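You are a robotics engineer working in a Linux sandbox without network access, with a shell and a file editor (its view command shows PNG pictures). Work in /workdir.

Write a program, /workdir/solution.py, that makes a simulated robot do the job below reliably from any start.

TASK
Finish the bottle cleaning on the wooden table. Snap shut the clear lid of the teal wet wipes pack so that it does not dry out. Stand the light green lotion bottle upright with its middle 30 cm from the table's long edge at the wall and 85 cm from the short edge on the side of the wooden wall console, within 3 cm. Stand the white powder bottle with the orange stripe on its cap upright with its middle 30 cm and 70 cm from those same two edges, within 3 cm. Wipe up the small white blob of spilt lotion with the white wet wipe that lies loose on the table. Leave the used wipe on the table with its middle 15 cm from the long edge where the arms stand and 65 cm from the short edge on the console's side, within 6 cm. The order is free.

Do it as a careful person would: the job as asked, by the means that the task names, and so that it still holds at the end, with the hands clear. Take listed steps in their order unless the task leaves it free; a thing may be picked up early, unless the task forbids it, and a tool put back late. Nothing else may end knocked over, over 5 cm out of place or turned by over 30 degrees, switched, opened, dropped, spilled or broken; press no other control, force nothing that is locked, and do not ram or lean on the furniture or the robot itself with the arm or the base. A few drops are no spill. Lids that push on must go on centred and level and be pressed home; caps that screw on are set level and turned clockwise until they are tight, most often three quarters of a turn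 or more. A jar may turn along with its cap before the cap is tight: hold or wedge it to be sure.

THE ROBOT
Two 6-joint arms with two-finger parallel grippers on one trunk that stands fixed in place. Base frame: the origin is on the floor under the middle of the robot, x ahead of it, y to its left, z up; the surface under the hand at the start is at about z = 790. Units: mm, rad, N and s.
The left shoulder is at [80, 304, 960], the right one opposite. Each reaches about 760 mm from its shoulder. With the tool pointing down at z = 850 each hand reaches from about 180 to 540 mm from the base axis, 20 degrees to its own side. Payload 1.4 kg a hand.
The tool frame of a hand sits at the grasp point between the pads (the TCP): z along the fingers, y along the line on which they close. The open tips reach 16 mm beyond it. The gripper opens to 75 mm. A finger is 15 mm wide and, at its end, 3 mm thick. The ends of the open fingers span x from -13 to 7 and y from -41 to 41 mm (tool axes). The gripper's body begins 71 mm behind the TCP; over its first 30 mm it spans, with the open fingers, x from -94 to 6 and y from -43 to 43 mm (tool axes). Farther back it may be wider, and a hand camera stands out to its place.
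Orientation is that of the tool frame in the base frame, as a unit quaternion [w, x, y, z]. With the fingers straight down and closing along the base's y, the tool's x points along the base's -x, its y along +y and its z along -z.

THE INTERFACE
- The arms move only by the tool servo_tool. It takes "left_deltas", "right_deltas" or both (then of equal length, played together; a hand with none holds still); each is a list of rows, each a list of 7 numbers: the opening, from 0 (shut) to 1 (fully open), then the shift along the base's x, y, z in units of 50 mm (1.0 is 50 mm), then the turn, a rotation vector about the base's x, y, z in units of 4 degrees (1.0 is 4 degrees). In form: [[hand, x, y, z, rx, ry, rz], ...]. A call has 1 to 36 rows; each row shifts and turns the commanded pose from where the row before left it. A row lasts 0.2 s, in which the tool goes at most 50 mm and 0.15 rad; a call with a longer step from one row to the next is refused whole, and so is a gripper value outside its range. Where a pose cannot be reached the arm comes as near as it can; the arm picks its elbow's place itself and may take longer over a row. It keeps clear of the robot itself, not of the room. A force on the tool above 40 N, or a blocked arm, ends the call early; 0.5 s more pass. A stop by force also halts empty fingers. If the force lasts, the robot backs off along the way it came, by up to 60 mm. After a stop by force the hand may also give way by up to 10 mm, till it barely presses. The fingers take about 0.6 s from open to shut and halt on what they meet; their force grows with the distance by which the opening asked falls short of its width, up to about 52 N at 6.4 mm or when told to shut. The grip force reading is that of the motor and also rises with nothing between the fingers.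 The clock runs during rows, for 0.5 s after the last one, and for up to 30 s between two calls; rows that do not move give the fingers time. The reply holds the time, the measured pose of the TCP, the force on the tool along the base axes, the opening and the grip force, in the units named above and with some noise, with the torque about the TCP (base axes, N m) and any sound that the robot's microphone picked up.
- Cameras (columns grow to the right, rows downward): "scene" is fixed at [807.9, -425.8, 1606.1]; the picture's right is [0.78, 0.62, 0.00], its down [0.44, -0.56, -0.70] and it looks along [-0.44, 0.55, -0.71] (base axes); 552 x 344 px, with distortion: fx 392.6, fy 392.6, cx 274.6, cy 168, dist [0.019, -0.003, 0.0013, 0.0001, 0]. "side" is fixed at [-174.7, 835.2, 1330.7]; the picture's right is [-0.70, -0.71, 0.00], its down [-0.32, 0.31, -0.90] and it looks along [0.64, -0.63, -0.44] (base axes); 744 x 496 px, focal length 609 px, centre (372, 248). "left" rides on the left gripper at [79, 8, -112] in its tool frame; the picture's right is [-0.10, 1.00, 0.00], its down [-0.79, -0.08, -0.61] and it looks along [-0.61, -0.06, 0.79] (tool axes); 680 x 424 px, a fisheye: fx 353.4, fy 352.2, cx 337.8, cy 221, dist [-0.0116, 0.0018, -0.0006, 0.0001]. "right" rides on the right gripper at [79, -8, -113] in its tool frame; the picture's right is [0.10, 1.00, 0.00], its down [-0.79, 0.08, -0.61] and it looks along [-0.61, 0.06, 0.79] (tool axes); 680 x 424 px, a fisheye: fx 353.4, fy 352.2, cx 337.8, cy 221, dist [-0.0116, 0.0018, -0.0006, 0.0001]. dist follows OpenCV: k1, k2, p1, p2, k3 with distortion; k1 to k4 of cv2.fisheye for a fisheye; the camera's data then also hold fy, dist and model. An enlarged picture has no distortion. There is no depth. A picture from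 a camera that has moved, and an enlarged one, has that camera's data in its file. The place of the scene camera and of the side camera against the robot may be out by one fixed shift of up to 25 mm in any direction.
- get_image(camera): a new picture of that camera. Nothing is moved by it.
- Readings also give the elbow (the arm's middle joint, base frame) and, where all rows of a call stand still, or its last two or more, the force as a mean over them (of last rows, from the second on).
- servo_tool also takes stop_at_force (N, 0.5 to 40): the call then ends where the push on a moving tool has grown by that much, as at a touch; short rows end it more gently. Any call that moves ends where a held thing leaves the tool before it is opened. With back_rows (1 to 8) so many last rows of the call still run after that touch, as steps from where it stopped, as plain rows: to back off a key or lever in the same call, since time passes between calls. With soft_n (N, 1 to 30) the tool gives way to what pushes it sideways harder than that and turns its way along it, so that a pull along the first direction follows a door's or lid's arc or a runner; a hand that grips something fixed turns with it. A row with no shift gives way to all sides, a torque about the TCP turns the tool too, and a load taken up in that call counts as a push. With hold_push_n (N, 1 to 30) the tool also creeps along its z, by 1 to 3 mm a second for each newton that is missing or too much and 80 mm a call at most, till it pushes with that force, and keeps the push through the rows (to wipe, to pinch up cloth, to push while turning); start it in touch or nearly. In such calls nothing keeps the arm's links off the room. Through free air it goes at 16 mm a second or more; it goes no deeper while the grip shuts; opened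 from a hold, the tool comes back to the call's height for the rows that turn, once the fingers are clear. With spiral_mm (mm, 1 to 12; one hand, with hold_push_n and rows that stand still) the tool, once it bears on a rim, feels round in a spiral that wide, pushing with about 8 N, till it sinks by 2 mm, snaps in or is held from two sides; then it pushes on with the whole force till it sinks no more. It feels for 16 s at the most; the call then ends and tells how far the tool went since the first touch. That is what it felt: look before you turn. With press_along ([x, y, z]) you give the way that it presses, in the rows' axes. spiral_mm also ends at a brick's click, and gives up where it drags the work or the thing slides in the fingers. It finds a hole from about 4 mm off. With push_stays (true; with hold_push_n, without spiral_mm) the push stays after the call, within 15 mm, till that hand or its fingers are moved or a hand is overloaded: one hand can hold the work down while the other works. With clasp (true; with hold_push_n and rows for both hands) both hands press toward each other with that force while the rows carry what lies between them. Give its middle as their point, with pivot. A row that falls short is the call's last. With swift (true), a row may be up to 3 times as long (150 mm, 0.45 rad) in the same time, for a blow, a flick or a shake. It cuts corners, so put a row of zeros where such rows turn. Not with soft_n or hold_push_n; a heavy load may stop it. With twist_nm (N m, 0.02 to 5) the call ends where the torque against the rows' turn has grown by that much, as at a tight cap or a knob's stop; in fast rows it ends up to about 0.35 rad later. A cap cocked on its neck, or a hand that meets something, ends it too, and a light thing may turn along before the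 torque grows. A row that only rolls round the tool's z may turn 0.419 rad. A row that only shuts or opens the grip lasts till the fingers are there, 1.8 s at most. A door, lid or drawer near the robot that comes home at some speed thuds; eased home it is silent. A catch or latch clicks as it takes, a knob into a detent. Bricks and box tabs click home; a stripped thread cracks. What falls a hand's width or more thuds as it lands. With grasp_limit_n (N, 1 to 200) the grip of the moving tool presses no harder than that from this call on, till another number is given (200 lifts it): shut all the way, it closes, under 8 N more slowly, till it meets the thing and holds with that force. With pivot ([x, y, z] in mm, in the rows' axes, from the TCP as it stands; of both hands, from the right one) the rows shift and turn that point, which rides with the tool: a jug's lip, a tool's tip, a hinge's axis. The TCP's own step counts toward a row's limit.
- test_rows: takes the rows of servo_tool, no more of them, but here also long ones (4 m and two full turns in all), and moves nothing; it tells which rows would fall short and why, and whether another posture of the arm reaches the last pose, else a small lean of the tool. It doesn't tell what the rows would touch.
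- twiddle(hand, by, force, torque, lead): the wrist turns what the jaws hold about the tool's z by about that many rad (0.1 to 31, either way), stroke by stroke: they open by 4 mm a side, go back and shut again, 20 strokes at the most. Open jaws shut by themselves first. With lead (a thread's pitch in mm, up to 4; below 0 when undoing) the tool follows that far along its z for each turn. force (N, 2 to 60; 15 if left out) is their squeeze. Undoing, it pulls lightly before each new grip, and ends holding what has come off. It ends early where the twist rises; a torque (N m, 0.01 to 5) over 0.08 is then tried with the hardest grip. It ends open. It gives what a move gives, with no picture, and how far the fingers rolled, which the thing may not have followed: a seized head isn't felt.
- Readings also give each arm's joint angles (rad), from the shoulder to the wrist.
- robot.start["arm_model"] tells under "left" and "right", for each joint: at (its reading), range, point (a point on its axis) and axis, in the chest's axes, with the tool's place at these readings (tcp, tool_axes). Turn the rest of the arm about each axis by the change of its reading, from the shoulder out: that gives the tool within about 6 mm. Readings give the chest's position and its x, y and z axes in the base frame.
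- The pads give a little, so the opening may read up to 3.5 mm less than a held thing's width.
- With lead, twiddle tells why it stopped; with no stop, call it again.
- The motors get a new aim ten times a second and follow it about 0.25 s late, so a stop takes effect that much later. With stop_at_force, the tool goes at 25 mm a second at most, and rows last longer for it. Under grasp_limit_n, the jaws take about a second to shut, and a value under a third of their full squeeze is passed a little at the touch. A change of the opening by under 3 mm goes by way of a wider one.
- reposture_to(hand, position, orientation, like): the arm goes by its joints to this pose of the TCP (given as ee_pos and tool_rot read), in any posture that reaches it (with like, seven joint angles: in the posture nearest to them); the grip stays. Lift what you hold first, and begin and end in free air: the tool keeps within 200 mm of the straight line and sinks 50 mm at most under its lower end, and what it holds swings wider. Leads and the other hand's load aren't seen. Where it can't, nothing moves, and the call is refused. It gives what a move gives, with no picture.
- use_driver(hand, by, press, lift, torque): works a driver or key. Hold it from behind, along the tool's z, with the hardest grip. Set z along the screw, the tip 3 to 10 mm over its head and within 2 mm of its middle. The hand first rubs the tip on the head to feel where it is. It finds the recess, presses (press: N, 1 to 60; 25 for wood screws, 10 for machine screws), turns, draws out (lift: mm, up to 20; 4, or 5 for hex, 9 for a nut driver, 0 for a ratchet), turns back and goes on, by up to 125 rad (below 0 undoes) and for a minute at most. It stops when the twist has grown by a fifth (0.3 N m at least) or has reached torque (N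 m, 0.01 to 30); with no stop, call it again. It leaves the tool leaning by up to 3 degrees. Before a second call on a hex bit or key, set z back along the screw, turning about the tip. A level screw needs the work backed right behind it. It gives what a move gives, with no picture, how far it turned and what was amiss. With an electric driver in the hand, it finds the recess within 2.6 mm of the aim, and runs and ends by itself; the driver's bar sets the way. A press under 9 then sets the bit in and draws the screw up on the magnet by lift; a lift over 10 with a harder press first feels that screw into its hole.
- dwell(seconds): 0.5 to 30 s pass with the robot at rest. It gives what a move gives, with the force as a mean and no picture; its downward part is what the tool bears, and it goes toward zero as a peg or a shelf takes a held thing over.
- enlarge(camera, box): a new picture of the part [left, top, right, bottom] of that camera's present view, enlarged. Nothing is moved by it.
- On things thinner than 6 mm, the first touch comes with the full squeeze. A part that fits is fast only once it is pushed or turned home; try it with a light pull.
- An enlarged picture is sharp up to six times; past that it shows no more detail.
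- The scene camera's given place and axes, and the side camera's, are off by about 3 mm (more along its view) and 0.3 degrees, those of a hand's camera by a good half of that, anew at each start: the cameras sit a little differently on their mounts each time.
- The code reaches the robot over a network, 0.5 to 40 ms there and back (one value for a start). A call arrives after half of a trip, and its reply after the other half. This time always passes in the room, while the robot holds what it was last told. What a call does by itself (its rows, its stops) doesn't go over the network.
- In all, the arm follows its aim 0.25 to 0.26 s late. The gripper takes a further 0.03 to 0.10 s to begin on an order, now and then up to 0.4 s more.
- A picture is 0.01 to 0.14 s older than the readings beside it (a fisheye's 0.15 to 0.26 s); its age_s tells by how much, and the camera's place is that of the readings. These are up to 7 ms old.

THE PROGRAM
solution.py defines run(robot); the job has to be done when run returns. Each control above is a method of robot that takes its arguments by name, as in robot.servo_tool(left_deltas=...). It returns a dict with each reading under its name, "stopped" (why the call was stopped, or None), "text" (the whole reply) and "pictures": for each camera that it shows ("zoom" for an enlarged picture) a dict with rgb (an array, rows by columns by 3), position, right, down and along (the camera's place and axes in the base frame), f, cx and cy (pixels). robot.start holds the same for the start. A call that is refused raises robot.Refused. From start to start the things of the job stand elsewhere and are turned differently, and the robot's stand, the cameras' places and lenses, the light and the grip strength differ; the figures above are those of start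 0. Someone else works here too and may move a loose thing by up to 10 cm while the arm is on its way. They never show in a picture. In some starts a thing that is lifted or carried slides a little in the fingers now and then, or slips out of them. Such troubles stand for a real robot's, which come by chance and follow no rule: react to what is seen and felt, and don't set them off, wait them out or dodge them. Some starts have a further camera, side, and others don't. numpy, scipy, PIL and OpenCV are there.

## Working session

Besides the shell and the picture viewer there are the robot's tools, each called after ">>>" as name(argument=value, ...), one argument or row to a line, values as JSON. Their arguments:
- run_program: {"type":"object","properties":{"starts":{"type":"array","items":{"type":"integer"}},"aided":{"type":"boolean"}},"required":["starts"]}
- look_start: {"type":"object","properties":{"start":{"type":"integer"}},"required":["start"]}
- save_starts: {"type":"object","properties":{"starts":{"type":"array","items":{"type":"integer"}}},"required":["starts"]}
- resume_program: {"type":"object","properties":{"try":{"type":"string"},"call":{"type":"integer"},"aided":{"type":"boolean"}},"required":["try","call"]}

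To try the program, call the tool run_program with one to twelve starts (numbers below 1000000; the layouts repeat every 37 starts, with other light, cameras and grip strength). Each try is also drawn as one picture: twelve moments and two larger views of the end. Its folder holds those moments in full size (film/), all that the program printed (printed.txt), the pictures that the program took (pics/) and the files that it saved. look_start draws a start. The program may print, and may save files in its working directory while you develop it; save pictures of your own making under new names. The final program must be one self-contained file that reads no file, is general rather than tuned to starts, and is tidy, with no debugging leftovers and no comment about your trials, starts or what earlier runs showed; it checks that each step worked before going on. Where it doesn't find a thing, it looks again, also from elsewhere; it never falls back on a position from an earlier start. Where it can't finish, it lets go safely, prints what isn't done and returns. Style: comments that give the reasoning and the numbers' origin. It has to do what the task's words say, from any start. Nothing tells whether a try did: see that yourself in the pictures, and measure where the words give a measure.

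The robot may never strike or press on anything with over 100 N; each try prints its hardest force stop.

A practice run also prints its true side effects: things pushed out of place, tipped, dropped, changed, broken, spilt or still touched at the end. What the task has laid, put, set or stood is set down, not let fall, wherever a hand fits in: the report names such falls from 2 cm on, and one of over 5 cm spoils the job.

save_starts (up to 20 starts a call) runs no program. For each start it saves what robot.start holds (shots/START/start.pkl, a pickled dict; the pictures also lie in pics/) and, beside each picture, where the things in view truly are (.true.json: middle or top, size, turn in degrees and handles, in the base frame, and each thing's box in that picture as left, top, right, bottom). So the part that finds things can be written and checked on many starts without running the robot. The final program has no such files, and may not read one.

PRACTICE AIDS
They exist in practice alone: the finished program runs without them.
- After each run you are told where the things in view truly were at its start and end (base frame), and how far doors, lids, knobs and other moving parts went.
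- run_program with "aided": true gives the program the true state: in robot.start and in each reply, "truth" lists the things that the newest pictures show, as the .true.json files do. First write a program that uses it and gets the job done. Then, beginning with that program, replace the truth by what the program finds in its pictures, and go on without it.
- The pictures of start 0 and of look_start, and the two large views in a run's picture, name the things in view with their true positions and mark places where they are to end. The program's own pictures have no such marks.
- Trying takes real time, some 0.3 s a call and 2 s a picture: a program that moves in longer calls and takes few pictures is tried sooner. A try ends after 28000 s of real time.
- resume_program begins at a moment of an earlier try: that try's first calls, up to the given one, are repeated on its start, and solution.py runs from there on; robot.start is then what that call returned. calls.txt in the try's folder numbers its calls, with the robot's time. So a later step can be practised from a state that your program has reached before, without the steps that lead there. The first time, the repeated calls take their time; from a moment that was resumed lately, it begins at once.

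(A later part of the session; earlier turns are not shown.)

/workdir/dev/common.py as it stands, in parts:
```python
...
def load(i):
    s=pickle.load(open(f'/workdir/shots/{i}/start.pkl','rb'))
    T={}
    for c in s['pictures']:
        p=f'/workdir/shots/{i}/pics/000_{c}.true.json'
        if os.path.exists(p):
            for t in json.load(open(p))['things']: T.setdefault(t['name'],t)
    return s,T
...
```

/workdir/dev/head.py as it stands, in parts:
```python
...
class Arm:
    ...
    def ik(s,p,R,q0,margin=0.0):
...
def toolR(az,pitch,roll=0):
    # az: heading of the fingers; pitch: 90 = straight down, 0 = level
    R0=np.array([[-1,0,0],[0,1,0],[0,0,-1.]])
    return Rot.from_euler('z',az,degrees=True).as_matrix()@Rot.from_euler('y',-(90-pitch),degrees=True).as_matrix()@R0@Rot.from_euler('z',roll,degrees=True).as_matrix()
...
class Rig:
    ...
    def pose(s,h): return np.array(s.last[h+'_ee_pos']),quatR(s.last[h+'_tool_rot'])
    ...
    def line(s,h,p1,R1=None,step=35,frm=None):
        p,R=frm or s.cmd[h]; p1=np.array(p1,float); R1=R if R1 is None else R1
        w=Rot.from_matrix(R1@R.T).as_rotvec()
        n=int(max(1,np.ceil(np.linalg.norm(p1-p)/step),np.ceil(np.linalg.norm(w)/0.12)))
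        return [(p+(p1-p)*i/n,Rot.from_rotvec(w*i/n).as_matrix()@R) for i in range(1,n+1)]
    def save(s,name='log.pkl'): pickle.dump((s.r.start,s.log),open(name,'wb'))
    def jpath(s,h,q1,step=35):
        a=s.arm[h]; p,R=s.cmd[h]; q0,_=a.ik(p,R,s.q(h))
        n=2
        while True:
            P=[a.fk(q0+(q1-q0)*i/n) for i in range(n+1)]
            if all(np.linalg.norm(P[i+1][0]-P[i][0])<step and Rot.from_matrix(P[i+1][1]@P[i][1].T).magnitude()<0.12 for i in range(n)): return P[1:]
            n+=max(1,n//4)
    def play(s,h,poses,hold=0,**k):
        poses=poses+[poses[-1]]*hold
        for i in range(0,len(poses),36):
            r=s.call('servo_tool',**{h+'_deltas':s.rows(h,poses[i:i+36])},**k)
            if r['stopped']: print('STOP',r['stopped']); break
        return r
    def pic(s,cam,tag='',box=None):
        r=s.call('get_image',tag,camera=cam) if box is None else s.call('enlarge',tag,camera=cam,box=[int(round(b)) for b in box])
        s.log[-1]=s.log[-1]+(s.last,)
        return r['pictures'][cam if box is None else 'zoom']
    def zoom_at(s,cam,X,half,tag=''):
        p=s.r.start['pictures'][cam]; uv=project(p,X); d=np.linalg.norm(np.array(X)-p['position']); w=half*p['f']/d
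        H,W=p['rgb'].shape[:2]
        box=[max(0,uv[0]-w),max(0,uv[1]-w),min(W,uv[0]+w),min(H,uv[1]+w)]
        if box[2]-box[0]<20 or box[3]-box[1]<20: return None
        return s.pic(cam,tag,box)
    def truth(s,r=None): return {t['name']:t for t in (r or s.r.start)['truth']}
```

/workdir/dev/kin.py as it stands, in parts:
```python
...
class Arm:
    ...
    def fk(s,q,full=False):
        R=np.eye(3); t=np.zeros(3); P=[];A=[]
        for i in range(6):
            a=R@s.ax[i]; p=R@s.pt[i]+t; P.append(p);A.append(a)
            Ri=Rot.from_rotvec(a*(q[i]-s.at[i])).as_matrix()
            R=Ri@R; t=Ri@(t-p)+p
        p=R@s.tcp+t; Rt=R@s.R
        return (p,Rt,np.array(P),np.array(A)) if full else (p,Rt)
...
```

View /workdir/dev/a2.png

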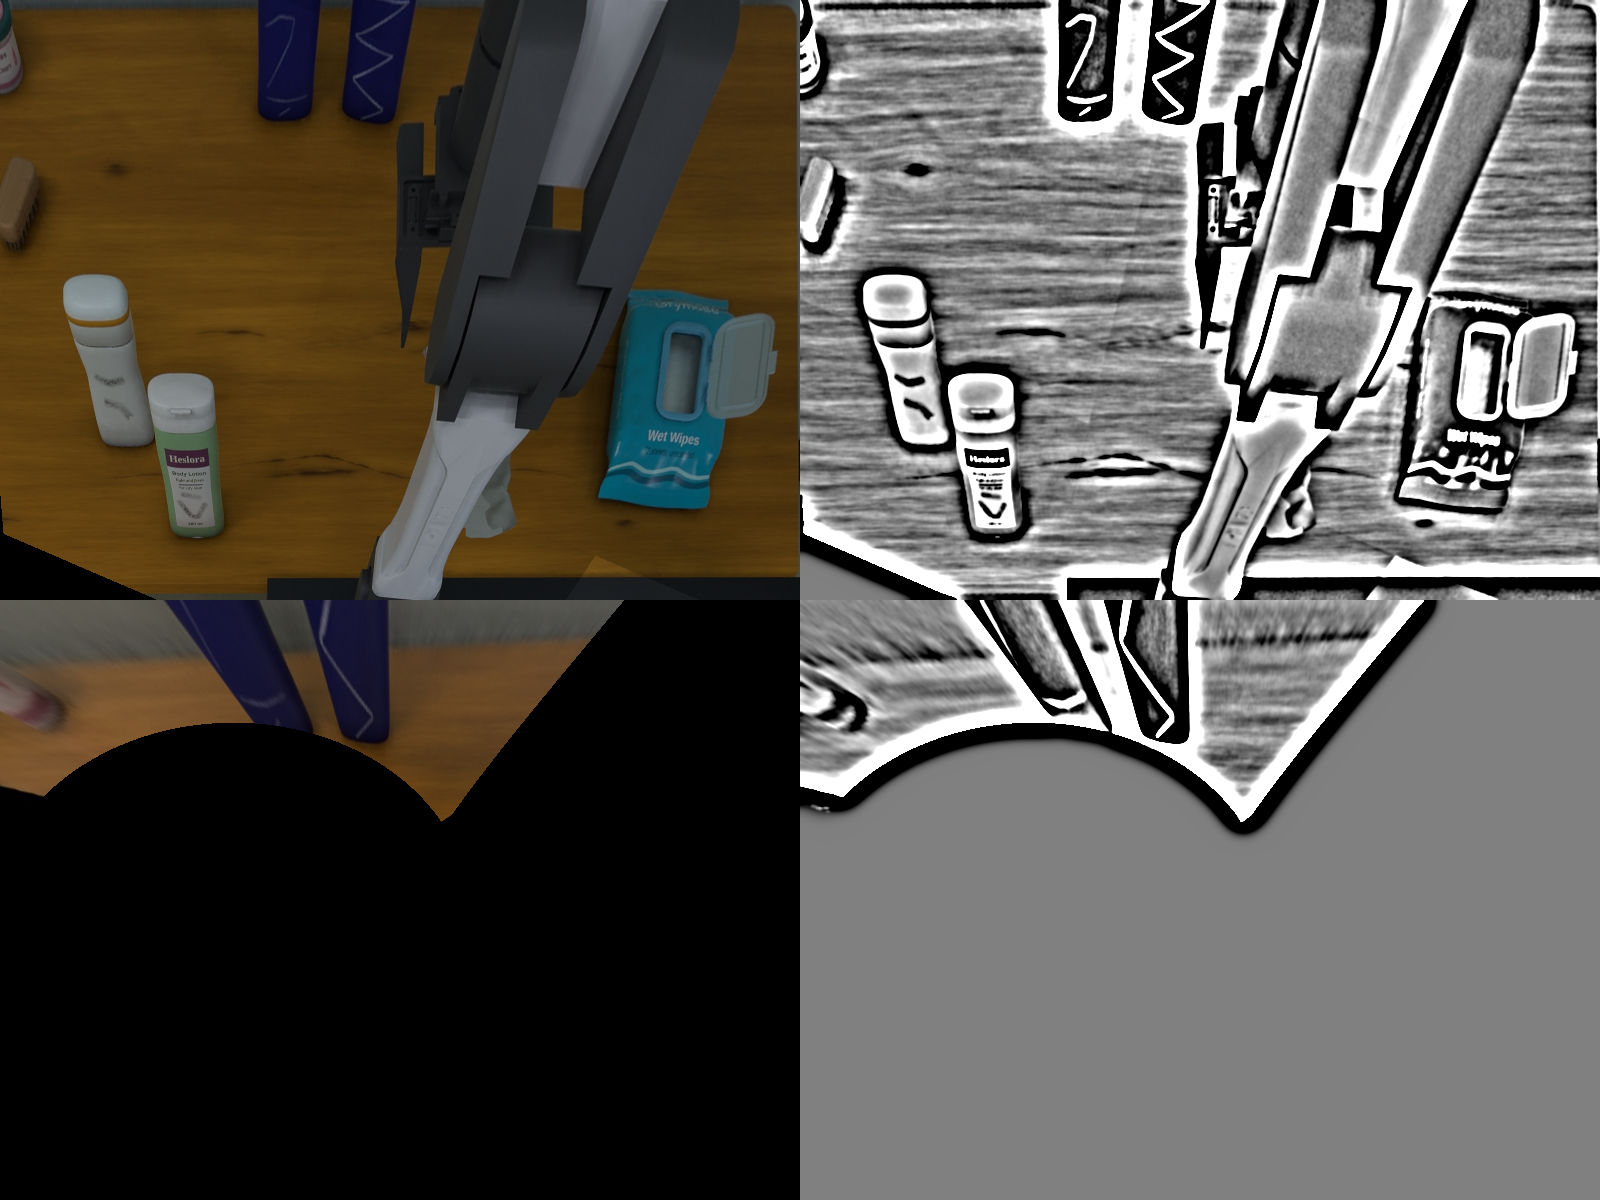

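```bash
cd /workdir/dev; cat > vis.py <<'EOF'
import numpy as np, cv2
from scipy.spatial.transform import Rotation as Rot
TABLE_Z=790.0
def rot(w): return Rot.from_rotvec(w).as_matrix()
class View:
    def __init__(s,pic):
        s.rgb=pic['rgb']; s.p=np.array(pic['position'],float)
        s.R=Rot.from_matrix(np.array([pic['right'],pic['down'],pic['along']],float).T).as_matrix()
        s.f=np.array([pic['f'],pic.get('fy',pic['f'])]); s.c=np.array([pic['cx'],pic['cy']])
        s.model=pic.get('model'); s.k=pic.get('dist')
    def at(s,p,R):
        v=object.__new__(View); v.__dict__.update(s.__dict__); v.p=p; v.R=R; return v
    def moved(s,d): return s.at(s.p+d[:3],rot(d[3:])@s.R)
    def project(s,X):
        c=(np.asarray(X,float)-s.p)@s.R
        if s.model=='fisheye':
            r=np.hypot(c[...,0],c[...,1]); t=np.arctan2(r,c[...,2]); k=s.k; t2=t*t
            xy=c[...,:2]*(t*(1+t2*(k[0]+t2*(k[1]+t2*(k[2]+t2*k[3]))))/np.maximum(r,1e-9))[...,None]
        else:
            xy=c[...,:2]/np.maximum(c[...,2:],1e-3)
            if s.model=='radial':
                k1,k2,p1,p2,k3=s.k; x,y=xy[...,0],xy[...,1]; r2=np.minimum(x*x+y*y,4); g=1+r2*(k1+r2*(k2+r2*k3))
                xy=np.stack([x*g+2*p1*x*y+p2*(r2+2*x*x),y*g+p1*(r2+2*y*y)+2*p2*x*y],-1)
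        return xy*s.f+s.c
    def inside(s,uv,m=1):
        H,W=s.rgb.shape[:2]
        return (uv[...,0]>=m)&(uv[...,1]>=m)&(uv[...,0]<=W-1-m)&(uv[...,1]<=H-1-m)
def wood(rgb):
    f=cv2.GaussianBlur(rgb.astype(np.float32),(0,0),1.0)+2
    s=f.sum(2); a=(f[...,0]-f[...,2])/s; b=(f[...,1]-f[...,2])/np.maximum(f[...,0]-f[...,2],1)
    m=(a>0.2)&(b>0.3)&(b<0.8)&(s>45)
    return cv2.morphologyEx(m.astype(np.uint8),cv2.MORPH_OPEN,np.ones((3,3),np.uint8))
RES=1.5
def grid(x0,y0,nx,ny):
    X,Y=np.meshgrid(x0+RES*np.arange(nx),y0+RES*np.arange(ny),indexing='ij')
    return np.stack([X,Y,np.full_like(X,TABLE_Z)],-1)
def grain(v,G,far=None):
    uv=v.project(G).astype(np.float32)
    g=np.log(v.rgb[...,0].astype(np.float32)+v.rgb[...,1]+10)
    w=cv2.erode(wood(v.rgb),np.ones((5,5),np.uint8))
    g=cv2.remap(cv2.GaussianBlur(g,(0,0),0.6),uv[...,0],uv[...,1],cv2.INTER_LINEAR)
    m=(cv2.remap(w,uv[...,0],uv[...,1],cv2.INTER_NEAREST)>0)&v.inside(uv,2)
    if far:
        d=np.linalg.norm(G-v.p,axis=-1); m&=d*d/max(v.p[2]-TABLE_Z,1)/v.f[0]<far
    m=m.astype(np.float32)
    blur=lambda a,s: cv2.GaussianBlur(a,(0,0),s)
    t=blur(g*m,1.0)/(blur(m,1.0)+1e-4)-blur(g*m,5)/(blur(m,5)+1e-4)
    t*=m
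    t/=np.sqrt(blur(t*t,8)/(blur(m,8)+1e-4)+0.004**2)
    return t*m,m
class Map:
    def __init__(s):
        s.o=np.array([100.,-800.]); s.n=(700,1150); s.G=grid(*s.o,*s.n)
        s.t=np.zeros(s.n,np.float32); s.w=np.zeros(s.n,np.float32)
    def add(s,v):
        t,m=grain(v,s.G); w=cv2.GaussianBlur(m,(0,0),3)*m
        s.t=(s.t*s.w+t*w)/np.maximum(s.w+w,1e-6); s.w+=w
    def surfaces(s,v,reach,size=48):
        i0=np.clip(((v.p[:2]-s.o)/RES).astype(int)-330,0,np.array(s.n)-50); i1=np.minimum(i0+660,s.n)
        G=s.G[i0[0]:i1[0],i0[1]:i1[1]]
        t,m=grain(v,G,far=3.2)
        T=np.pad(s.t,reach); out=[]; hs=size//2
        for i in range(0,t.shape[0]-size,hs+6):
            for j in range(0,t.shape[1]-size,hs+6):
                if m[i:i+size,j:j+size].mean()<0.7: continue
                P=t[i:i+size,j:j+size]; a,b=i+i0[0],j+i0[1]
                W=T[a:a+size+2*reach,b:b+size+2*reach]
                if not W.any(): continue
                c=cv2.matchTemplate(W,P,cv2.TM_CCORR)
                e=cv2.matchTemplate(W*W,m[i:i+size,j:j+size],cv2.TM_CCORR)
                out.append((G[i+hs,j+hs]-[RES/2,RES/2,0],c/np.sqrt((P*P).sum()*np.maximum(e,0.4*size*size))))
        return out
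def flow(v,X):
    # how the table point under a fixed pixel moves with the camera's shift and turn
    d=X-v.p; P=np.zeros((len(X),2,3)); P[:,0,0]=P[:,1,1]=1; P[:,:,2]=-d[:,:2]/d[:,2:]
    S=np.cross(np.eye(3)[None],d[:,None,:]).transpose(0,2,1)
    return np.concatenate([P,P@S],2)
def peaks(C):
    D=[];W=[];V=[]
    for c in C:
        n=c.shape[0]; i,j=np.unravel_index(c.argmax(),c.shape); i=min(max(i,1),n-2); j=min(max(j,3),n-4)
        g=np.array([(c[i+1,j]-c[i-1,j])/2,(c[i,j+3]-c[i,j-3])/6])
        hxy=(c[i+1,j+3]-c[i+1,j-3]-c[i-1,j+3]+c[i-1,j-3])/12
        H=-np.array([[c[i+1,j]+c[i-1,j]-2*c[i,j],hxy],[hxy,(c[i,j+3]+c[i,j-3]-2*c[i,j])/9]])
        e,U=np.linalg.eigh(H); H=(U*np.maximum(e,1e-3))@U.T
        D.append((np.array([i,j])-n//2+np.clip(np.linalg.solve(H,g),-2,2))*RES); W.append(H/RES**2); V.append(c[i,j])
    return np.array(D),np.array(W),np.array(V)
def locate(M,v,sig_p,sig_r,rng=np.random.default_rng(0)):
    prior=np.diag(1/np.r_[[sig_p]*3,[sig_r]*3]**2)
    reach=int(min(70,(2*sig_p+2*sig_r*450)/RES+6))
    S=M.surfaces(v,reach)
    if len(S)<8: return None
    X=np.array([a for a,_ in S]); C=np.array([c for _,c in S]); J=flow(v,X)
    D,W,V=peaks(C)
    good=np.argsort(-V)[:max(8,len(V)//2)]
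    W0=np.diag([1/2.5**2,1/5.**2])
    A=np.einsum('nia,ij,njb->nab',J,W0,J); B=np.einsum('nia,ij,nj->na',J,W0,D)
    pick=rng.choice(good,(3000,3))
    hyp=np.linalg.solve(A[pick].sum(1)+prior,B[pick].sum(1)[...,None])[...,0]
    idx=np.clip(np.rint(np.einsum('nia,ha->hni',J,hyp)/RES).astype(int)+reach,0,2*reach)
    Cw=np.array([cv2.dilate(c,np.ones((3,5),np.uint8)) for c in C])
    score=(np.maximum(Cw[np.arange(len(X)),idx[...,0],idx[...,1]],0)**2).sum(1)
    v=v.moved(hyp[score.argmax()])
    for reach in (14,8,6,6):
        S=M.surfaces(v,reach)
        if len(S)<8: return None
        X=np.array([a for a,_ in S]); J=flow(v,X); D,W,V=peaks([c for _,c in S])
        W=W*(12*np.clip(V-0.35,0,1)/0.4)[:,None,None]
        d=np.zeros(6)
        for k in (9,4,2,1,1,1):
            r=D-J@d; e=np.einsum('ni,nij,nj->n',r,W,r); w=1/(1+e/k)**2
            H=np.einsum('n,nia,nij,njb->ab',w,J,W,J)
            d=np.linalg.solve(H+prior,np.einsum('n,nia,nij,nj->a',w,J,W,D))
        v=v.moved(d)
    inl=(V>0.5)&(e<2)
    return v,H,inl.sum(),len(V),np.median(V)
EOF
cat > a3.py <<'EOF'
from common import *
from vis import *
import time,sys
res={}
for n in (0,37,74,111):
    st,log=pickle.load(open(f'/workdir/runs/005_start{n}/log.pkl','rb'))
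    M=Map()
    for e in log:
        if e[1]=='tile': M.add(View(e[3]['pictures']['zoom']))
    out=[]
    for e in log:
        if e[1]!='cal': continue
        h=e[2]['camera']; v=View(e[3]['pictures'][h]); t=time.time()
        r=locate(M,v,15,0.06)
        pitch=np.degrees(np.arcsin(-v.R[2,2]))+37.7
        if r is None:
            if n==0: print(h,'pitch %.0f'%pitch,None)
            continue
        w,H,ni,nt,med=r
        if n==0: print(h,'pitch %.0f'%pitch,w.p-v.p,np.degrees(Rot.from_matrix(w.R@v.R.T).as_rotvec()),ni,nt,'%.2f'%med,np.sqrt(np.diag(np.linalg.inv(H+1e-9*np.eye(6))))*[1,1,1,57,57,57],'%.1fs'%(time.time()-t))
        out.append((h,e[4],v.p,v.R,w.p,w.R,H,ni,nt,med))
    print(n,len(out),sum(o[7]>=12 and o[7]>0.5*o[8] for o in out))
    res[n]=(st['arm_model'],{k:st[k] for k in st if k.startswith('chest')},View(st['pictures']['scene']).p,out)
pickle.dump(res,open('a3.pkl','wb'))
EOF
python3 a3.py
```

```text
left pitch 56 [-17.15  16.86   6.33] [-0.71 -1.49 -0.48] 69 70 0.93 [0.47 0.93 0.93 0.09 0.11 0.1 ] 0.7s
left pitch 24 None
left pitch 87 [-20.04  15.99   2.66] [-1.15 -1.84 -0.15] 78 78 0.91 [0.27 0.76 0.63 0.08 0.09 0.07] 0.8s
left pitch 64 [-19.26   9.42   4.69] [-1.07 -0.97 -0.25] 65 68 0.90 [0.44 0.81 0.78 0.09 0.1  0.11] 0.7s
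left pitch 37 [-19.1   10.43   5.4 ] [-0.48 -1.93 -0.59] 21 22 0.84 [2.46 4.43 2.76 0.36 0.32 0.75] 0.5s
left pitch 42 [-17.84  13.47   5.84] [-0.6  -2.13 -1.07] 34 34 0.88 [1.4  2.99 2.14 0.23 0.24 0.37] 0.6s
left pitch 52 [-21.1   16.09   7.08] [-0.13 -2.02 -0.66] 73 73 0.91 [0.55 1.55 1.07 0.12 0.11 0.14] 0.7s
left pitch 57 [-20.19  13.58   7.49] [-0.71 -1.61 -0.48] 91 91 0.91 [0.41 1.   0.84 0.08 0.09 0.09] 0.8s
left pitch 47 [-17.83  11.7    4.95] [-0.62 -1.65 -0.55] 38 48 0.85 [0.83 3.51 2.42 0.26 0.23 0.32] 0.6s
left pitch 76 [-21.81  16.41   5.54] [-0.58 -1.97 -0.51] 91 92 0.90 [0.27 0.68 0.59 0.07 0.08 0.07] 0.8s
left pitch 27 None
left pitch 17 None
left pitch 27 None
left pitch 25 None
left pitch 21 None
left pitch 34 [-20.62   7.48   8.23] [-0.93 -1.08 -0.26] 13 13 0.89 [5.09 7.03 4.68 0.4  0.57 0.78] 0.4s
right pitch 16 None
right pitch 22 None
right pitch 37 [-28.67  14.52   5.39] [ 0.99 -1.59 -0.2 ] 11 11 0.84 [2.7  9.63 4.95 0.74 0.53 1.05] 0.4s
right pitch 51 [-29.39   7.33   7.2 ] [ 0.89 -1.94 -0.17] 22 25 0.83 [2.25 3.38 3.28 0.36 0.29 0.37] 0.5s
right pitch 25 None
right pitch 64 [-21.94  12.02   8.71] [ 0.66 -1.36 -0.42] 38 38 0.94 [1.54 1.5  1.7  0.26 0.25 0.13] 0.5s
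right pitch 62 [83.43 20.9  62.14] [17.15 17.25 -4.16] 0 21 0.13 [  31622.6    31622.61   31622.77  171343.75  337262.85 1762343.04] 0.5s
right pitch 80 [-26.44   8.57   8.45] [ 0.78 -1.98 -0.5 ] 56 62 0.86 [0.91 1.33 1.28 0.16 0.13 0.1 ] 0.7s
right pitch 31 [-20.97   1.33   6.56] [ 0.68 -1.86  0.24] 7 9 0.84 [7.19 3.12 2.89 0.49 0.46 1.18] 0.4s
right pitch 24 None
right pitch 55 [-19.27   1.89   9.05] [ 0.34 -1.95 -0.17] 30 37 0.83 [2.13 2.42 2.61 0.4  0.18 0.32] 0.6s
right pitch 61 [-20.68  -3.5    3.98] [ 0.73 -2.38  0.19] 20 27 0.80 [2.44 3.23 4.33 0.52 0.32 0.44] 0.5s
right pitch 32 None
right pitch 58 [-27.79   7.68   3.95] [ 1.03 -1.86 -0.15] 26 26 0.91 [0.95 2.35 1.55 0.23 0.23 0.25] 0.5s
right pitch 27 [ 59.13 -20.38 -33.72] [-1.35  2.55  0.83] 1 10 0.07 [16631.87 29454.09 29255.27  2341.51  5980.69  5245.86] 0.5s
right pitch 44 [-17.02   6.15   4.63] [ 0.49 -2.24 -0.38] 26 30 0.86 [1.92 2.64 2.41 0.35 0.25 0.46] 0.6s
0 21 17
37 20 20
74 24 12
111 22 17
```

```bash
cd /workdir; cat dev/head.py > solution.py; cat >> solution.py <<'EOF'
def run(robot):
    g=Rig(robot); rng=np.random.default_rng(int(abs(robot.start['pictures']['scene']['position'][0])))
    def tiles():
        for u in range(3):
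            for v in range(3): g.pic('scene','tile',[u*184,v*114,u*184+184,v*114+115])
    home={h:g.q(h) for h in g.arm}
    park={'left':np.array([-0.6,-0.6,1.9,1.0,1.57,0]),'right':np.array([-0.9,-0.6,1.9,1.0,1.57,0])}
    g.play('left',g.line('left',g.cmd['left'][0]+[30,-30,40],toolR(0,70)))
    g.play('right',g.line('right',[350,-330,1020]))
    lq=g.q('left'); rq=g.q('right')
    g.play('right',g.jpath('right',park['right']))
    up=g.arm['left'].ik(np.array([330,330,1150.]),toolR(0,40),lq)[0]
    g.play('left',g.jpath('left',up))
    tiles()
    g.play('left',g.jpath('left',lq))
    for h,ylo,yhi in(('left',60,330),('right',-260,100)):
        a=g.arm[h]; n=0
        while n<(36 if h=='left' else 20):
            p=np.array([rng.uniform(280,700),rng.uniform(ylo,yhi),rng.uniform(880,1040)])
            base=np.degrees(np.arctan2(p[1]-a.pt[0][1],p[0]-60))
            R=toolR(base+rng.uniform(-100,100),rng.uniform(42,100),rng.uniform(-15,15))
            q,e=a.ik(p,R,[-np.radians(base)*(1 if h=='left' else -1),0.5,1.5,1.0,1.57,0],0.08)
            if e>1: continue
            path=g.jpath(h,q)
            bad=False
            for pp,RR in path[len(path)//2 if n==0 else 0:]:
                for t in ([0,0,16],[79,0,-112],[-44,0,-100],[-44,0,-200]):
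                    x=pp+RR@t
                    if x[2]<860 or (x[2]<1040 and x[1]>410 and h=='left') or x[0]>800 or (x[2]<890 and x[1]<0): bad=True
                    if h=='left' and x[1]<0 or h=='right' and x[1]>150: bad=True
            if bad: continue
            r=g.play(h,path,hold=1); pp,RR=g.pose(h)
            g.pic(h,'cal')
            n+=1
        if h=='left':
            g.play(h,g.jpath(h,lq)); g.play('left',g.jpath('left',up)); g.play('right',g.jpath('right',rq))
    g.save()
EOF
```

```text
(no output)
```

>>> run_program(
  starts=[0,37,148],
)

```text
start 0: the program ran to its end; ended at 187 s after 129 calls; force stops 0; side effects: none; picture: runs/006_start0/film.png
truly, at the start (base frame, mm): wipes lid middle [439.0, -171.0, 845.0], turned to 163.2 degrees (shut 0.0, open 172.0); lotion bottle middle [281.0, 527.0, 877.0], turned -90.0 degrees; wooden table top [600.0, 450.0, 790.0], turned -90.0 degrees; powder bottle middle [407.0, 623.0, 863.0], turned -90.0 degrees; wet wipe middle [324.0, 134.0, 794.0], its own corners [[263.0, 159.0, 793.0], [383.0, 146.0, 790.0], [388.0, 186.0, 790.0], [278.0, 175.0, 790.0]], 49% lying open; flip lid middle [281.0, 527.0, 969.0], turned to -0.0 degrees (shut 0.0, open 150.0); wet wipes pack middle [447.0, -108.0, 812.0], turned -7.0 degrees; bottle cap middle [407.0, 623.0, 940.0], turned -90.0 degrees
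truly, at the end (base frame, mm): wipes lid middle [439.0, -171.0, 845.0], turned to 163.2 degrees (shut 0.0, open 172.0); lotion bottle middle [281.0, 527.0, 877.0], turned -90.0 degrees; wooden table top [600.0, 450.0, 790.0], turned -90.0 degrees; powder bottle middle [407.0, 623.0, 863.0], turned -90.0 degrees; wet wipe middle [324.0, 134.0, 794.0], its own corners [[263.0, 159.0, 793.0], [383.0, 146.0, 790.0], [388.0, 186.0, 790.0], [278.0, 175.0, 790.0]], 49% lying open; wet wipes pack middle [447.0, -108.0, 812.0], turned -7.0 degrees; flip lid middle [281.0, 527.0, 969.0], turned to -0.0 degrees (shut 0.0, open 150.0); bottle cap middle [407.0, 623.0, 940.0], turned -90.0 degrees
truly, parts that move: wipes lid turns from 0 (shut) to 172 (open) degrees: 163.2 at the start, 163.2 to 163.2 on the way, 163.2 at the end; flip lid turns from 0 (shut) to 150 (open) degrees: -0 at the start, -0 to -0 on the way, -0 at the end

start 37: the program ran to its end; ended at 162 s after 129 calls; force stops 0; side effects: none; picture: runs/006_start37/film.png
truly, at the start (base frame, mm): wipes lid middle [439.0, -171.0, 845.0], turned to 163.2 degrees (shut 0.0, open 172.0); lotion bottle middle [281.0, 527.0, 877.0], turned -90.0 degrees; wooden table top [600.0, 450.0, 790.0], turned -90.0 degrees; powder bottle middle [407.0, 623.0, 863.0], turned -90.0 degrees; wet wipe middle [324.0, 134.0, 794.0], its own corners [[263.0, 159.0, 793.0], [383.0, 146.0, 790.0], [388.0, 186.0, 790.0], [278.0, 175.0, 790.0]], 49% lying open; wet wipes pack middle [447.0, -108.0, 812.0], turned -7.0 degrees; flip lid middle [281.0, 527.0, 969.0], turned to -0.0 degrees (shut 0.0, open 150.0); bottle cap middle [407.0, 623.0, 940.0], turned -90.0 degrees
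truly, at the end (base frame, mm): wipes lid middle [439.0, -171.0, 845.0], turned to 163.2 degrees (shut 0.0, open 172.0); lotion bottle middle [281.0, 527.0, 877.0], turned -90.0 degrees; wooden table top [600.0, 450.0, 790.0], turned -90.0 degrees; powder bottle middle [407.0, 623.0, 863.0], turned -90.0 degrees; wet wipe middle [324.0, 134.0, 794.0], its own corners [[263.0, 159.0, 793.0], [383.0, 146.0, 790.0], [388.0, 186.0, 790.0], [278.0, 175.0, 790.0]], 49% lying open; wet wipes pack middle [447.0, -108.0, 812.0], turned -7.0 degrees; flip lid middle [281.0, 527.0, 969.0], turned to -0.0 degrees (shut 0.0, open 150.0); bottle cap middle [407.0, 623.0, 940.0], turned -90.0 degrees
truly, parts that move: wipes lid turns from 0 (shut) to 172 (open) degrees: 163.2 at the start, 163.2 to 163.2 on the way, 163.2 at the end; flip lid turns from 0 (shut) to 150 (open) degrees: -0 at the start, -0 to -0 on the way, -0 at the end

start 148: the program ran to its end; ended at 197 s after 129 calls; force stops 0; side effects: none; picture: runs/006_start148/film.png
truly, at the start (base frame, mm): wipes lid middle [439.0, -171.0, 845.0], turned to 163.2 degrees (shut 0.0, open 172.0); lotion bottle middle [281.0, 527.0, 877.0], turned -90.0 degrees; wooden table top [600.0, 450.0, 790.0], turned -90.0 degrees; powder bottle middle [407.0, 623.0, 863.0], turned -90.0 degrees; wet wipe middle [324.0, 134.0, 794.0], its own corners [[263.0, 159.0, 793.0], [383.0, 146.0, 790.0], [388.0, 186.0, 790.0], [278.0, 175.0, 790.0]], 49% lying open; wet wipes pack middle [447.0, -108.0, 812.0], turned -7.0 degrees; flip lid middle [281.0, 527.0, 969.0], turned to -0.0 degrees (shut 0.0, open 150.0); bottle cap middle [407.0, 623.0, 940.0], turned -90.0 degrees
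truly, at the end (base frame, mm): wipes lid middle [439.0, -171.0, 845.0], turned to 163.2 degrees (shut 0.0, open 172.0); lotion bottle middle [281.0, 527.0, 877.0], turned -90.0 degrees; wooden table top [600.0, 450.0, 790.0], turned -90.0 degrees; powder bottle middle [407.0, 623.0, 863.0], turned -90.0 degrees; wet wipe middle [324.0, 134.0, 794.0], its own corners [[263.0, 159.0, 793.0], [383.0, 146.0, 790.0], [388.0, 186.0, 790.0], [278.0, 175.0, 790.0]], 49% lying open; wet wipes pack middle [447.0, -108.0, 812.0], turned -7.0 degrees; flip lid middle [281.0, 527.0, 969.0], turned to -0.0 degrees (shut 0.0, open 150.0); bottle cap middle [407.0, 623.0, 940.0], turned -90.0 degrees
truly, parts that move: wipes lid turns from 0 (shut) to 172 (open) degrees: 163.2 at the start, 163.2 to 163.2 on the way, 163.2 at the end; flip lid turns from 0 (shut) to 150 (open) degrees: -0 at the start, -0 to -0 on the way, -0 at the end
```

```bash
cd /workdir/dev
cat > a4.py <<'EOF'
from common import *
from vis import *
res={}
for n in (0,37,148):
    st,log=pickle.load(open(f'/workdir/runs/006_start{n}/log.pkl','rb'))
    M=Map()
    for e in log:
        if e[1]=='tile': M.add(View(e[3]['pictures']['zoom']))
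    out=[]; prevq={}
    for k,e in enumerate(log):
        if e[1]!='cal': continue
        h=e[2]['camera']; v=View(e[3]['pictures'][h])
        r=locate(M,v,15,0.06)
        if r is None: continue
        w,H,ni,nt,med=r
        pq=[x[3][h+'_joint angles'] for x in log[:k] if x[0]=='servo_tool']
        if ni>=20 and ni>0.5*nt: out.append((h,e[4],v.p,v.R,w.p,w.R,H,ni,nt,pq[-2]))
    print(n,len(out))
    st['pictures']={c:{k:v for k,v in p.items() if k!='rgb'} for c,p in st['pictures'].items()}
    res[n]=(st,out)
pickle.dump(res,open('a4.pkl','wb'))
EOF
python3 a4.py
cat > a5.py <<'EOF'
from common import *
from kin import Arm
from vis import *
res=pickle.load(open('a4.pkl','rb'))
class V: pass
def mapjac(sc,w):
    # how a scene camera error shows in a located hand pose (least squares over its footprint)
    pts=[]
    for u in np.linspace(-0.8,0.8,7):
        for t in np.linspace(-0.6,0.1,5):
            d=w.R@np.array([u,t,1.]);
            if d[2]<-0.4*np.linalg.norm(d): pts.append(w.p+d*(790-w.p[2])/d[2])
    X=np.array(pts)
    return -np.linalg.lstsq(flow(w,X).reshape(-1,6),flow(sc,X).reshape(-1,6),rcond=None)[0]
def torques(P,A,p,R):
    com=[(P[1]+P[2])/2,(P[2]+P[3])/2,P[4],p+R@[-44,0,-110]]; m=[1.4,1.0,0.7,0.8]; first=[1,2,3,5]
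    return np.array([sum(mm*9.81*np.cross((c-P[j])/1000,[0,0,-1])@A[j] for c,mm,f in zip(com,m,first) if f>=j) for j in range(6)])
import sys
for n,(st,out) in res.items():
    sc=V(); sc.p=np.array(st['pictures']['scene']['position'])
    arms={h:Arm(st,h) for h in('left','right')}
    for mode in ('off','off+mount','off+mount+grav','all'):
        rows=[]
        for h,r,p0,R0,p1,R1,H,ni,nt,pq in out:
            q=np.array(r[h+'_joint angles'])[[0,1,3,4,5,6]]; p,R,P,A=arms[h].fk(q,True)
            Jq=np.r_[np.cross(A,p0-P).T,A.T]
            tau=torques(P,A,p,R); dq=np.sign(q-np.array(pq)[[0,1,3,4,5,6]])
            Jm=np.zeros((6,6)); Jm[:3,:3]=R;Jm[3:,3:]=R
            w=V(); w.p=p1;w.R=R1
            B=np.zeros((6,6+2*30)); B[:,:6]=mapjac(sc,w); o=6+30*(h=='right')
            B[:,o:o+6]=Jq
            if 'mount' in mode or mode=='all': B[:,o+6:o+12]=Jm
            if 'grav' in mode or mode=='all': B[:,o+12:o+18]=Jq*tau
            if mode=='all': B[:,o+18:o+24]=Jq*np.tanh(tau/0.03); B[:,o+24:o+30]=Jq*dq
            y=np.r_[p1-p0,Rot.from_matrix(R1@R0.T).as_rotvec()]
            C=np.linalg.inv(H)+np.diag(np.r_[[0.7]*3,[0.002]*3]**2)
            rows.append((h,B,y,np.linalg.inv(C),Jq,tau,q))
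        sig=np.r_[[15]*3,[0.004]*3,np.tile(np.r_[[0.02]*6,[2]*3,[0.004]*3,[0.002,0.002,0.002,0.02,0.02,0.02],[0.005]*12],2)]
        N=np.diag(1/sig**2)+sum(B.T@W@B for _,B,y,W,*_ in rows); th=np.linalg.solve(N,sum(B.T@W@y for _,B,y,W,*_ in rows))
        E=np.array([y-B@th for _,B,y,W,*_ in rows])
        print(n,mode,'rms',np.sqrt((E**2).mean(0))*[1,1,1,57,57,57],'chi2/n %.1f'%np.mean([e@r[3]@e for e,r in zip(E,rows)]),'scene',th[:6]*[1,1,1,57,57,57])
        if mode=='all':
            for o in (6,36): print('    off',th[o:o+6]*57,'mount',th[o+6:o+12]*[1,1,1,57,57,57],'\n    grav',th[o+12:o+18]*57,'sgn',th[o+18:o+24]*57,'dir',th[o+24:o+30]*57)
EOF
python3 a5.py
```

```text
0 49
37 56
148 55
0 off rms [1.03 1.33 0.95 0.23 0.2  0.19] chi2/n 9.4 scene [ 14.4    3.23 -23.25   0.19  -0.09   0.04]
0 off+mount rms [0.84 1.1  0.99 0.2  0.19 0.18] chi2/n 7.7 scene [ 14.54   2.89 -25.07   0.25  -0.06   0.08]
0 off+mount+grav rms [0.69 1.27 0.9  0.18 0.12 0.18] chi2/n 5.4 scene [ 12.17   1.95 -23.53   0.2   -0.08   0.02]
0 all rms [0.64 1.33 0.85 0.16 0.11 0.14] chi2/n 3.5 scene [ 12.96   4.52 -24.67   0.17  -0.1    0.1 ]
    off [-0.47 -0.63  0.05 -1.61 -0.9  -0.59] mount [-0.75  0.22  1.18 -0.22 -0.27  0.02] 
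    grav [ 0.    0.04 -0.01  0.39  0.19  0.01] sgn [ 0.   -0.04  0.   -0.1   0.09  0.03] dir [-0.1  -0.04 -0.05 -0.07 -0.05 -0.03]
    off [ 0.37 -0.37  0.02 -1.67  0.49  0.27] mount [-0.49 -0.99 -0.01 -0.06 -0.21  0.04] 
    grav [ 0.    0.06 -0.07  0.14 -1.23  0.  ] sgn [ 0.   -0.02  0.   -0.1   0.33  0.  ] dir [-0.12  0.06  0.06 -0.04 -0.09 -0.06]
37 off rms [0.9  1.43 1.26 0.26 0.23 0.21] chi2/n 11.6 scene [ 5.3   9.05 -9.71 -0.19  0.03  0.17]
37 off+mount rms [0.75 1.13 1.08 0.23 0.2  0.21] chi2/n 9.2 scene [  5.73   7.03 -10.99  -0.24  -0.02   0.07]
37 off+mount+grav rms [0.64 1.11 1.02 0.22 0.14 0.21] chi2/n 7.3 scene [  5.19   4.89 -12.58  -0.27  -0.01  -0.  ]
37 all rms [0.59 0.92 1.1  0.19 0.14 0.16] chi2/n 5.2 scene [  4.88   2.96 -13.85  -0.29  -0.06  -0.02]
    off [-0.42 -0.13 -0.21 -1.83 -0.9  -0.6 ] mount [-1.65  0.56  1.54 -0.06 -0.17  0.01] 
    grav [ 0.    0.03 -0.04  0.56  0.09  0.01] sgn [ 0.   -0.01 -0.01 -0.11  0.    0.02] dir [-0.14 -0.01  0.02 -0.01 -0.06 -0.1 ]
    off [ 0.05 -0.32  0.43 -2.18  0.43 -0.05] mount [-0.92  0.12  0.79  0.11 -0.45 -0.  ] 
    grav [ 0.    0.02 -0.04  0.59 -0.02 -0.01] sgn [ 0.   -0.02  0.03 -0.14  0.07 -0.02] dir [-0.05 -0.06 -0.16  0.   -0.12 -0.07]
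148 off rms [1.85 1.73 1.64 0.26 0.27 0.23] chi2/n 17.1 scene [ 13.3   -6.32 -18.12   0.13   0.28   0.42]
148 off+mount rms [0.94 1.25 1.1  0.24 0.22 0.22] chi2/n 8.0 scene [ 11.04   6.99 -13.23  -0.12   0.28  -0.1 ]
148 off+mount+grav rms [0.78 1.16 1.05 0.23 0.13 0.21] chi2/n 6.0 scene [ 11.45   6.2  -16.68  -0.16   0.25  -0.  ]
148 all rms [0.64 0.97 0.95 0.2  0.14 0.16] chi2/n 4.3 scene [ 13.69   5.46 -18.1   -0.16   0.25   0.03]
    off [-0.35 -0.46 -0.27 -1.79 -0.98 -0.64] mount [-1.46  3.03  0.75  0.08 -0.32 -0.06] 
    grav [ 0.    0.03  0.05  0.35  0.29 -0.01] sgn [ 0.   -0.03 -0.02 -0.11  0.1  -0.02] dir [-0.13 -0.05 -0.06 -0.04 -0.   -0.13]
    off [-0.09 -0.33 -0.08 -2.13  0.34 -0.09] mount [ 3.73  0.57 -3.05  0.03 -0.26 -0.03] 
    grav [ 0.    0.05  0.04  0.47 -0.02 -0.02] sgn [ 0.   -0.02 -0.   -0.13 -0.1  -0.05] dir [-0.11 -0.05  0.05 -0.08 -0.08 -0.03]
```

```bash
cd /workdir/dev
cat > a6.py <<'EOF'
from common import *
from kin import Arm
def quatR(q): return Rot.from_quat([q[1],q[2],q[3],q[0]]).as_matrix()
for n in (0,37,148):
    st,log=pickle.load(open(f'/workdir/runs/006_start{n}/log.pkl','rb'))
    for h in('left','right'):
        a=Arm(st,h); p=np.array(st[h+'_ee_pos']); R=quatR(st[h+'_tool_rot']); qc=a.at.copy()
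        E=[];D=[];F=[];short=0
        for e in log:
            if e[0]!='servo_tool' or h+'_deltas' not in e[2]: continue
            qs=[qc]
            for r in e[2][h+'_deltas']:
                p=p+np.array(r[1:4])*50; R=Rot.from_rotvec(np.array(r[4:])*np.radians(4)).as_matrix()@R
                qc,_=a.ik(p,R,qc); qs.append(qc)
            short+=any('reach' in k for k in e[3])
            q=np.array(e[3][h+'_joint angles'])[a.k]; pp,RR=a.fk(q)
            F.append(np.r_[pp-e[3][h+'_ee_pos'],np.degrees(Rot.from_matrix(RR@quatR(e[3][h+'_tool_rot']).T).as_rotvec())])
            E.append(np.degrees(q-qc)); D.append(np.degrees(qs[-1]-qs[0]))
        E,D,F=map(np.array,(E,D,F))
        print(n,h,short,'fk',F.mean(0),F.std(0))
        out=[]
        for j in range(6):
            k=np.abs(D[:,j])>3; c=np.linalg.lstsq(np.c_[np.ones(k.sum()),np.sign(D[k,j])],E[k,j],rcond=None)[0]
            out.append([*c,np.std(E[k,j]-c[0]-c[1]*np.sign(D[k,j]))])
        print('    bias',np.array(out)[:,0],'lag',np.array(out)[:,1],'res',np.array(out)[:,2])
EOF
python3 a6.py
```

```text
0 left 0 fk [ 0.03  0.26 -0.01  0.   -0.02  0.03] [0.25 0.26 0.32 0.04 0.08 0.07]
    bias [-0.02 -0.01  0.01 -0.07 -0.02  0.02] lag [-0.17 -0.53 -0.43 -0.35 -0.37 -0.37] res [0.12 0.29 0.36 0.26 0.15 0.17]
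0 right 0 fk [ 0.02  0.32 -0.22  0.01  0.    0.  ] [0.25 0.19 0.3  0.06 0.07 0.06]
    bias [ 0.09 -0.04  0.33 -0.18 -0.03  0.04] lag [-0.18 -0.61 -0.53 -0.35 -0.39 -0.29] res [0.2  0.32 0.41 0.23 0.14 0.17]
37 left 0 fk [-0.2  -0.04 -0.02  0.01 -0.02 -0.02] [0.19 0.2  0.27 0.05 0.07 0.07]
    bias [-0.09  0.    0.08 -0.02  0.01 -0.02] lag [-0.18 -0.53 -0.45 -0.29 -0.33 -0.36] res [0.13 0.2  0.21 0.2  0.16 0.18]
37 right 0 fk [-0.1  -0.17 -0.04  0.02  0.   -0.01] [0.25 0.25 0.27 0.07 0.06 0.07]
    bias [ 0.09 -0.14  0.3  -0.05  0.05  0.11] lag [-0.12 -0.65 -0.59 -0.3  -0.36 -0.26] res [0.13 0.26 0.39 0.28 0.16 0.14]
148 left 0 fk [-0.14 -0.12 -0.01 -0.02  0.01  0.01] [0.26 0.2  0.28 0.06 0.07 0.06]
    bias [-0.08  0.02  0.06 -0.1  -0.12 -0.02] lag [-0.18 -0.53 -0.48 -0.35 -0.34 -0.35] res [0.15 0.23 0.38 0.25 0.14 0.2 ]
148 right 0 fk [ 0.02 -0.2   0.05 -0.   -0.    0.  ] [0.23 0.22 0.26 0.06 0.05 0.06]
    bias [-0.01  0.03 -0.02 -0.   -0.03 -0.04] lag [-0.17 -0.48 -0.26 -0.28 -0.4  -0.26] res [0.13 0.25 0.3  0.23 0.21 0.18]
```

```bash
cd /workdir/dev
cat > a7.py <<'EOF'
from common import *
from vis import *
st,log=pickle.load(open(f'/workdir/runs/006_start37/log.pkl','rb'))
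M=Map(); d=np.r_[4.9,3,-13.9,np.radians([-0.29,-0.06,-0.02])]
for e in log:
    if e[1]=='tile': M.add(View(e[3]['pictures']['zoom']).moved(d))
for i in range(0,40):
    s,T=load(i); off=np.array([600,450,790])-T['wooden table']['top']
    o=[]
    for h in ('left','right'):
        v=View(s['pictures'][h]); v=v.at(v.p+off,v.R)
        r=locate(M,v,10,0.07)
        if r and r[2]>8: o.append(f"{h} {r[0].p-v.p} {np.degrees(Rot.from_matrix(r[0].R@v.R.T).as_rotvec())} {r[2]}/{r[3]}")
    if i%2==1: print(i,*o)
EOF
python3 a7.py
```

```text
1 left [23.31  3.18  3.4 ] [2.82 3.87 3.3 ] 82/95 right [ 8.86 -2.92 -3.14] [0.85 0.49 1.38] 20/36
3 left [ 5.88 -1.3  -2.2 ] [-0.27 -2.17  0.2 ] 83/104 right [ 3.02 -6.97 -7.29] [ 0.33 -3.44  1.43] 26/41
5 left [ 4.16  0.3  -3.75] [-1.91 -3.07 -0.93] 91/100 right [ 8.   -5.24  0.94] [0.65 0.36 2.77] 31/39
7 left [14.9   2.8  -4.66] [ 2.4  -0.73 -1.24] 99/111 right [17.13 -0.27 -1.85] [2.76 2.   1.49] 35/38
9 left [-2.03 -2.7  -3.87] [-3.43 -3.11  0.53] 77/85 right [14.59 -6.03 -1.88] [ 2.72 -0.08  3.39] 28/34
11 left [20.9  12.13  6.3 ] [ 2.87  3.47 -1.65] 81/97 right [13.04 -1.96 -0.72] [-0.09  1.04  2.03] 25/42
13 left [11.53 -0.19 -2.04] [ 1.81 -0.42 -0.54] 98/110 right [17.7  -2.06 -3.09] [2.69 1.91 4.14] 31/35
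15 left [ 4.02 -3.77 -3.28] [-0.28 -1.96  1.61] 94/103 right [ 8.14  3.24 -0.71] [-0.57  0.72 -0.66] 42/48
17 left [ 1.93 -2.26 -6.95] [-1.12 -2.8  -0.9 ] 88/98 right [11.49 -2.03 -3.48] [-0.6   0.78  3.45] 37/42
19 left [13.81  0.37  1.63] [1.35 0.91 1.57] 92/106 right [ 4.8  -0.53 -5.88] [ 0.82 -3.29  2.17] 84/89
21 left [10.2   5.76  2.37] [-0.36  0.91 -1.41] 81/98 right [14.71  7.44  5.04] [ 1.79  2.83 -1.99] 26/35
23 left [8.23 3.53 0.99] [-1.2   0.16 -2.05] 76/82 right [ 5.7   4.5  -2.36] [-1.28 -1.8  -0.72] 83/87
25 left [8.91 3.54 2.6 ] [-0.6  -0.46 -1.08] 77/101 right [11.34 -0.47  1.14] [-0.63  1.23 -0.58] 73/87
27 left [ 4.6  -1.21 -0.31] [-1.63 -0.99  0.68] 72/93 right [17.96  3.88  6.06] [-2.41  4.    0.59] 69/79
29 left [ 7.88 -1.1  -2.97] [-0.88 -0.58  1.65] 91/99 right [ 8.47  6.68 -6.14] [ 1.62 -1.61 -4.21] 42/49
31 left [21.43  8.94  6.97] [ 3.27  2.47 -0.66] 87/102 right [ 8.97 -2.2  -0.79] [0.95 0.25 0.98] 75/85
33 left [13.9  -0.57  6.75] [-0.15  2.25  4.93] 72/83 right [15.9   0.29  3.01] [-0.88  2.2  -1.04] 68/73
35 left [ 9.43 -1.32  4.19] [-0.6   0.55  3.22] 83/108 right [11.32 -8.58 -0.57] [1.67 0.25 4.68] 19/35
37 left [ 7.48  3.17 -5.  ] [-0.98 -2.38 -0.12] 87/88 right [ 4.91  0.52 -3.03] [ 0.02 -2.58 -0.47] 9/15
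39 left [20.18  6.66  1.32] [ 4.16  1.93 -1.31] 91/98 right [ 9.8  -0.99  0.33] [-0.22  0.41  1.2 ] 85/92
```

```bash
cd /workdir; cat dev/head.py > solution.py; cat >> solution.py <<'EOF'
def run(robot):
    g=Rig(robot); rng=np.random.default_rng(int(abs(robot.start['pictures']['scene']['position'][0])))
    T=g.truth(); cx,cy,_=T['wooden table']['top']
    B=[np.array(T[n]['centre']) for n in('lotion bottle','powder bottle')]
    def tiles():
        for u in range(3):
            for v in range(3): g.pic('scene','tile',[u*184,v*114,u*184+184,v*114+115])
    park={'left':np.array([-0.5,-0.5,1.9,1.0,1.57,0]),'right':np.array([-0.5,-0.5,1.9,1.0,1.57,0])}
    mid={}
    for h in g.arm:
        q=g.q(h); q[3]-=0.35; mid[h]=q.copy()
        g.play(h,g.jpath(h,q)); g.play(h,g.jpath(h,park[h]))
    tiles()
    for h in ('left','right'):
        a=g.arm[h]; n=0
        g.play(h,g.jpath(h,mid[h]))
        while n<30:
            p=np.array([rng.uniform(280,720),rng.uniform(-150,450) if h=='left' else rng.uniform(cy-620,100),rng.uniform(870,1080)])
            base=np.degrees(np.arctan2(p[1]-a.pt[0][1],p[0]-60))
            R=toolR(base+rng.uniform(-100,100),rng.uniform(42,100),rng.uniform(-15,15))
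            q,e=a.ik(p,R,[-np.radians(base)*(1 if h=='left' else -1),0.5,1.5,1.0,1.57,0],0.08)
            if e>1: continue
            path=g.jpath(h,q)
            bad=False
            for pp,RR in path[len(path)//3 if n==0 else 0:]:
                for t in ([0,0,16],[79,0,-112],[-44,0,-100],[-44,0,-200],[-100,0,-60]):
                    x=pp+RR@t
                    if x[2]<850 or x[0]>800 or x[0]<170 or (x[2]<900 and x[1]<cy-420): bad=True
                    if any(x[2]<1030 and np.linalg.norm((x-b)[:2])<130 for b in B): bad=True
                    if h=='left' and x[1]<-170 or h=='right' and x[1]>170: bad=True
            if bad: continue
            r=g.play(h,path,hold=1); pp,RR=g.pose(h)
            g.pic(h,'cal')
            n+=1
        p=g.cmd[h][0]; g.play(h,g.line(h,[p[0],p[1],max(p[2],960)]))
        g.play(h,g.jpath(h,mid[h]))
        if h=='right' and robot.start['pictures']['side']['position'][1]<-700:
            c=robot.start['pictures']['side']['position']; P=np.array([330,-330,980.])
            d=c-(P+[0,0,80]); az=np.degrees(np.arctan2(d[1],d[0]))
            for w in (1,0):
                g.grip[h]=w
                for k in (90,180):
                    q,e=a.ik(P,toolR(az+k,90),g.q(h),0.03)
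                    if e>1: continue
                    g.play(h,g.jpath(h,q),hold=3); pp,RR=g.pose(h); g.zoom_at('side',pp+RR@[-20,0,-100],150,'geo')
            g.grip[h]=1
        g.play(h,g.jpath(h,park[h]))
    g.save()
EOF
```

```text
(no output)
```

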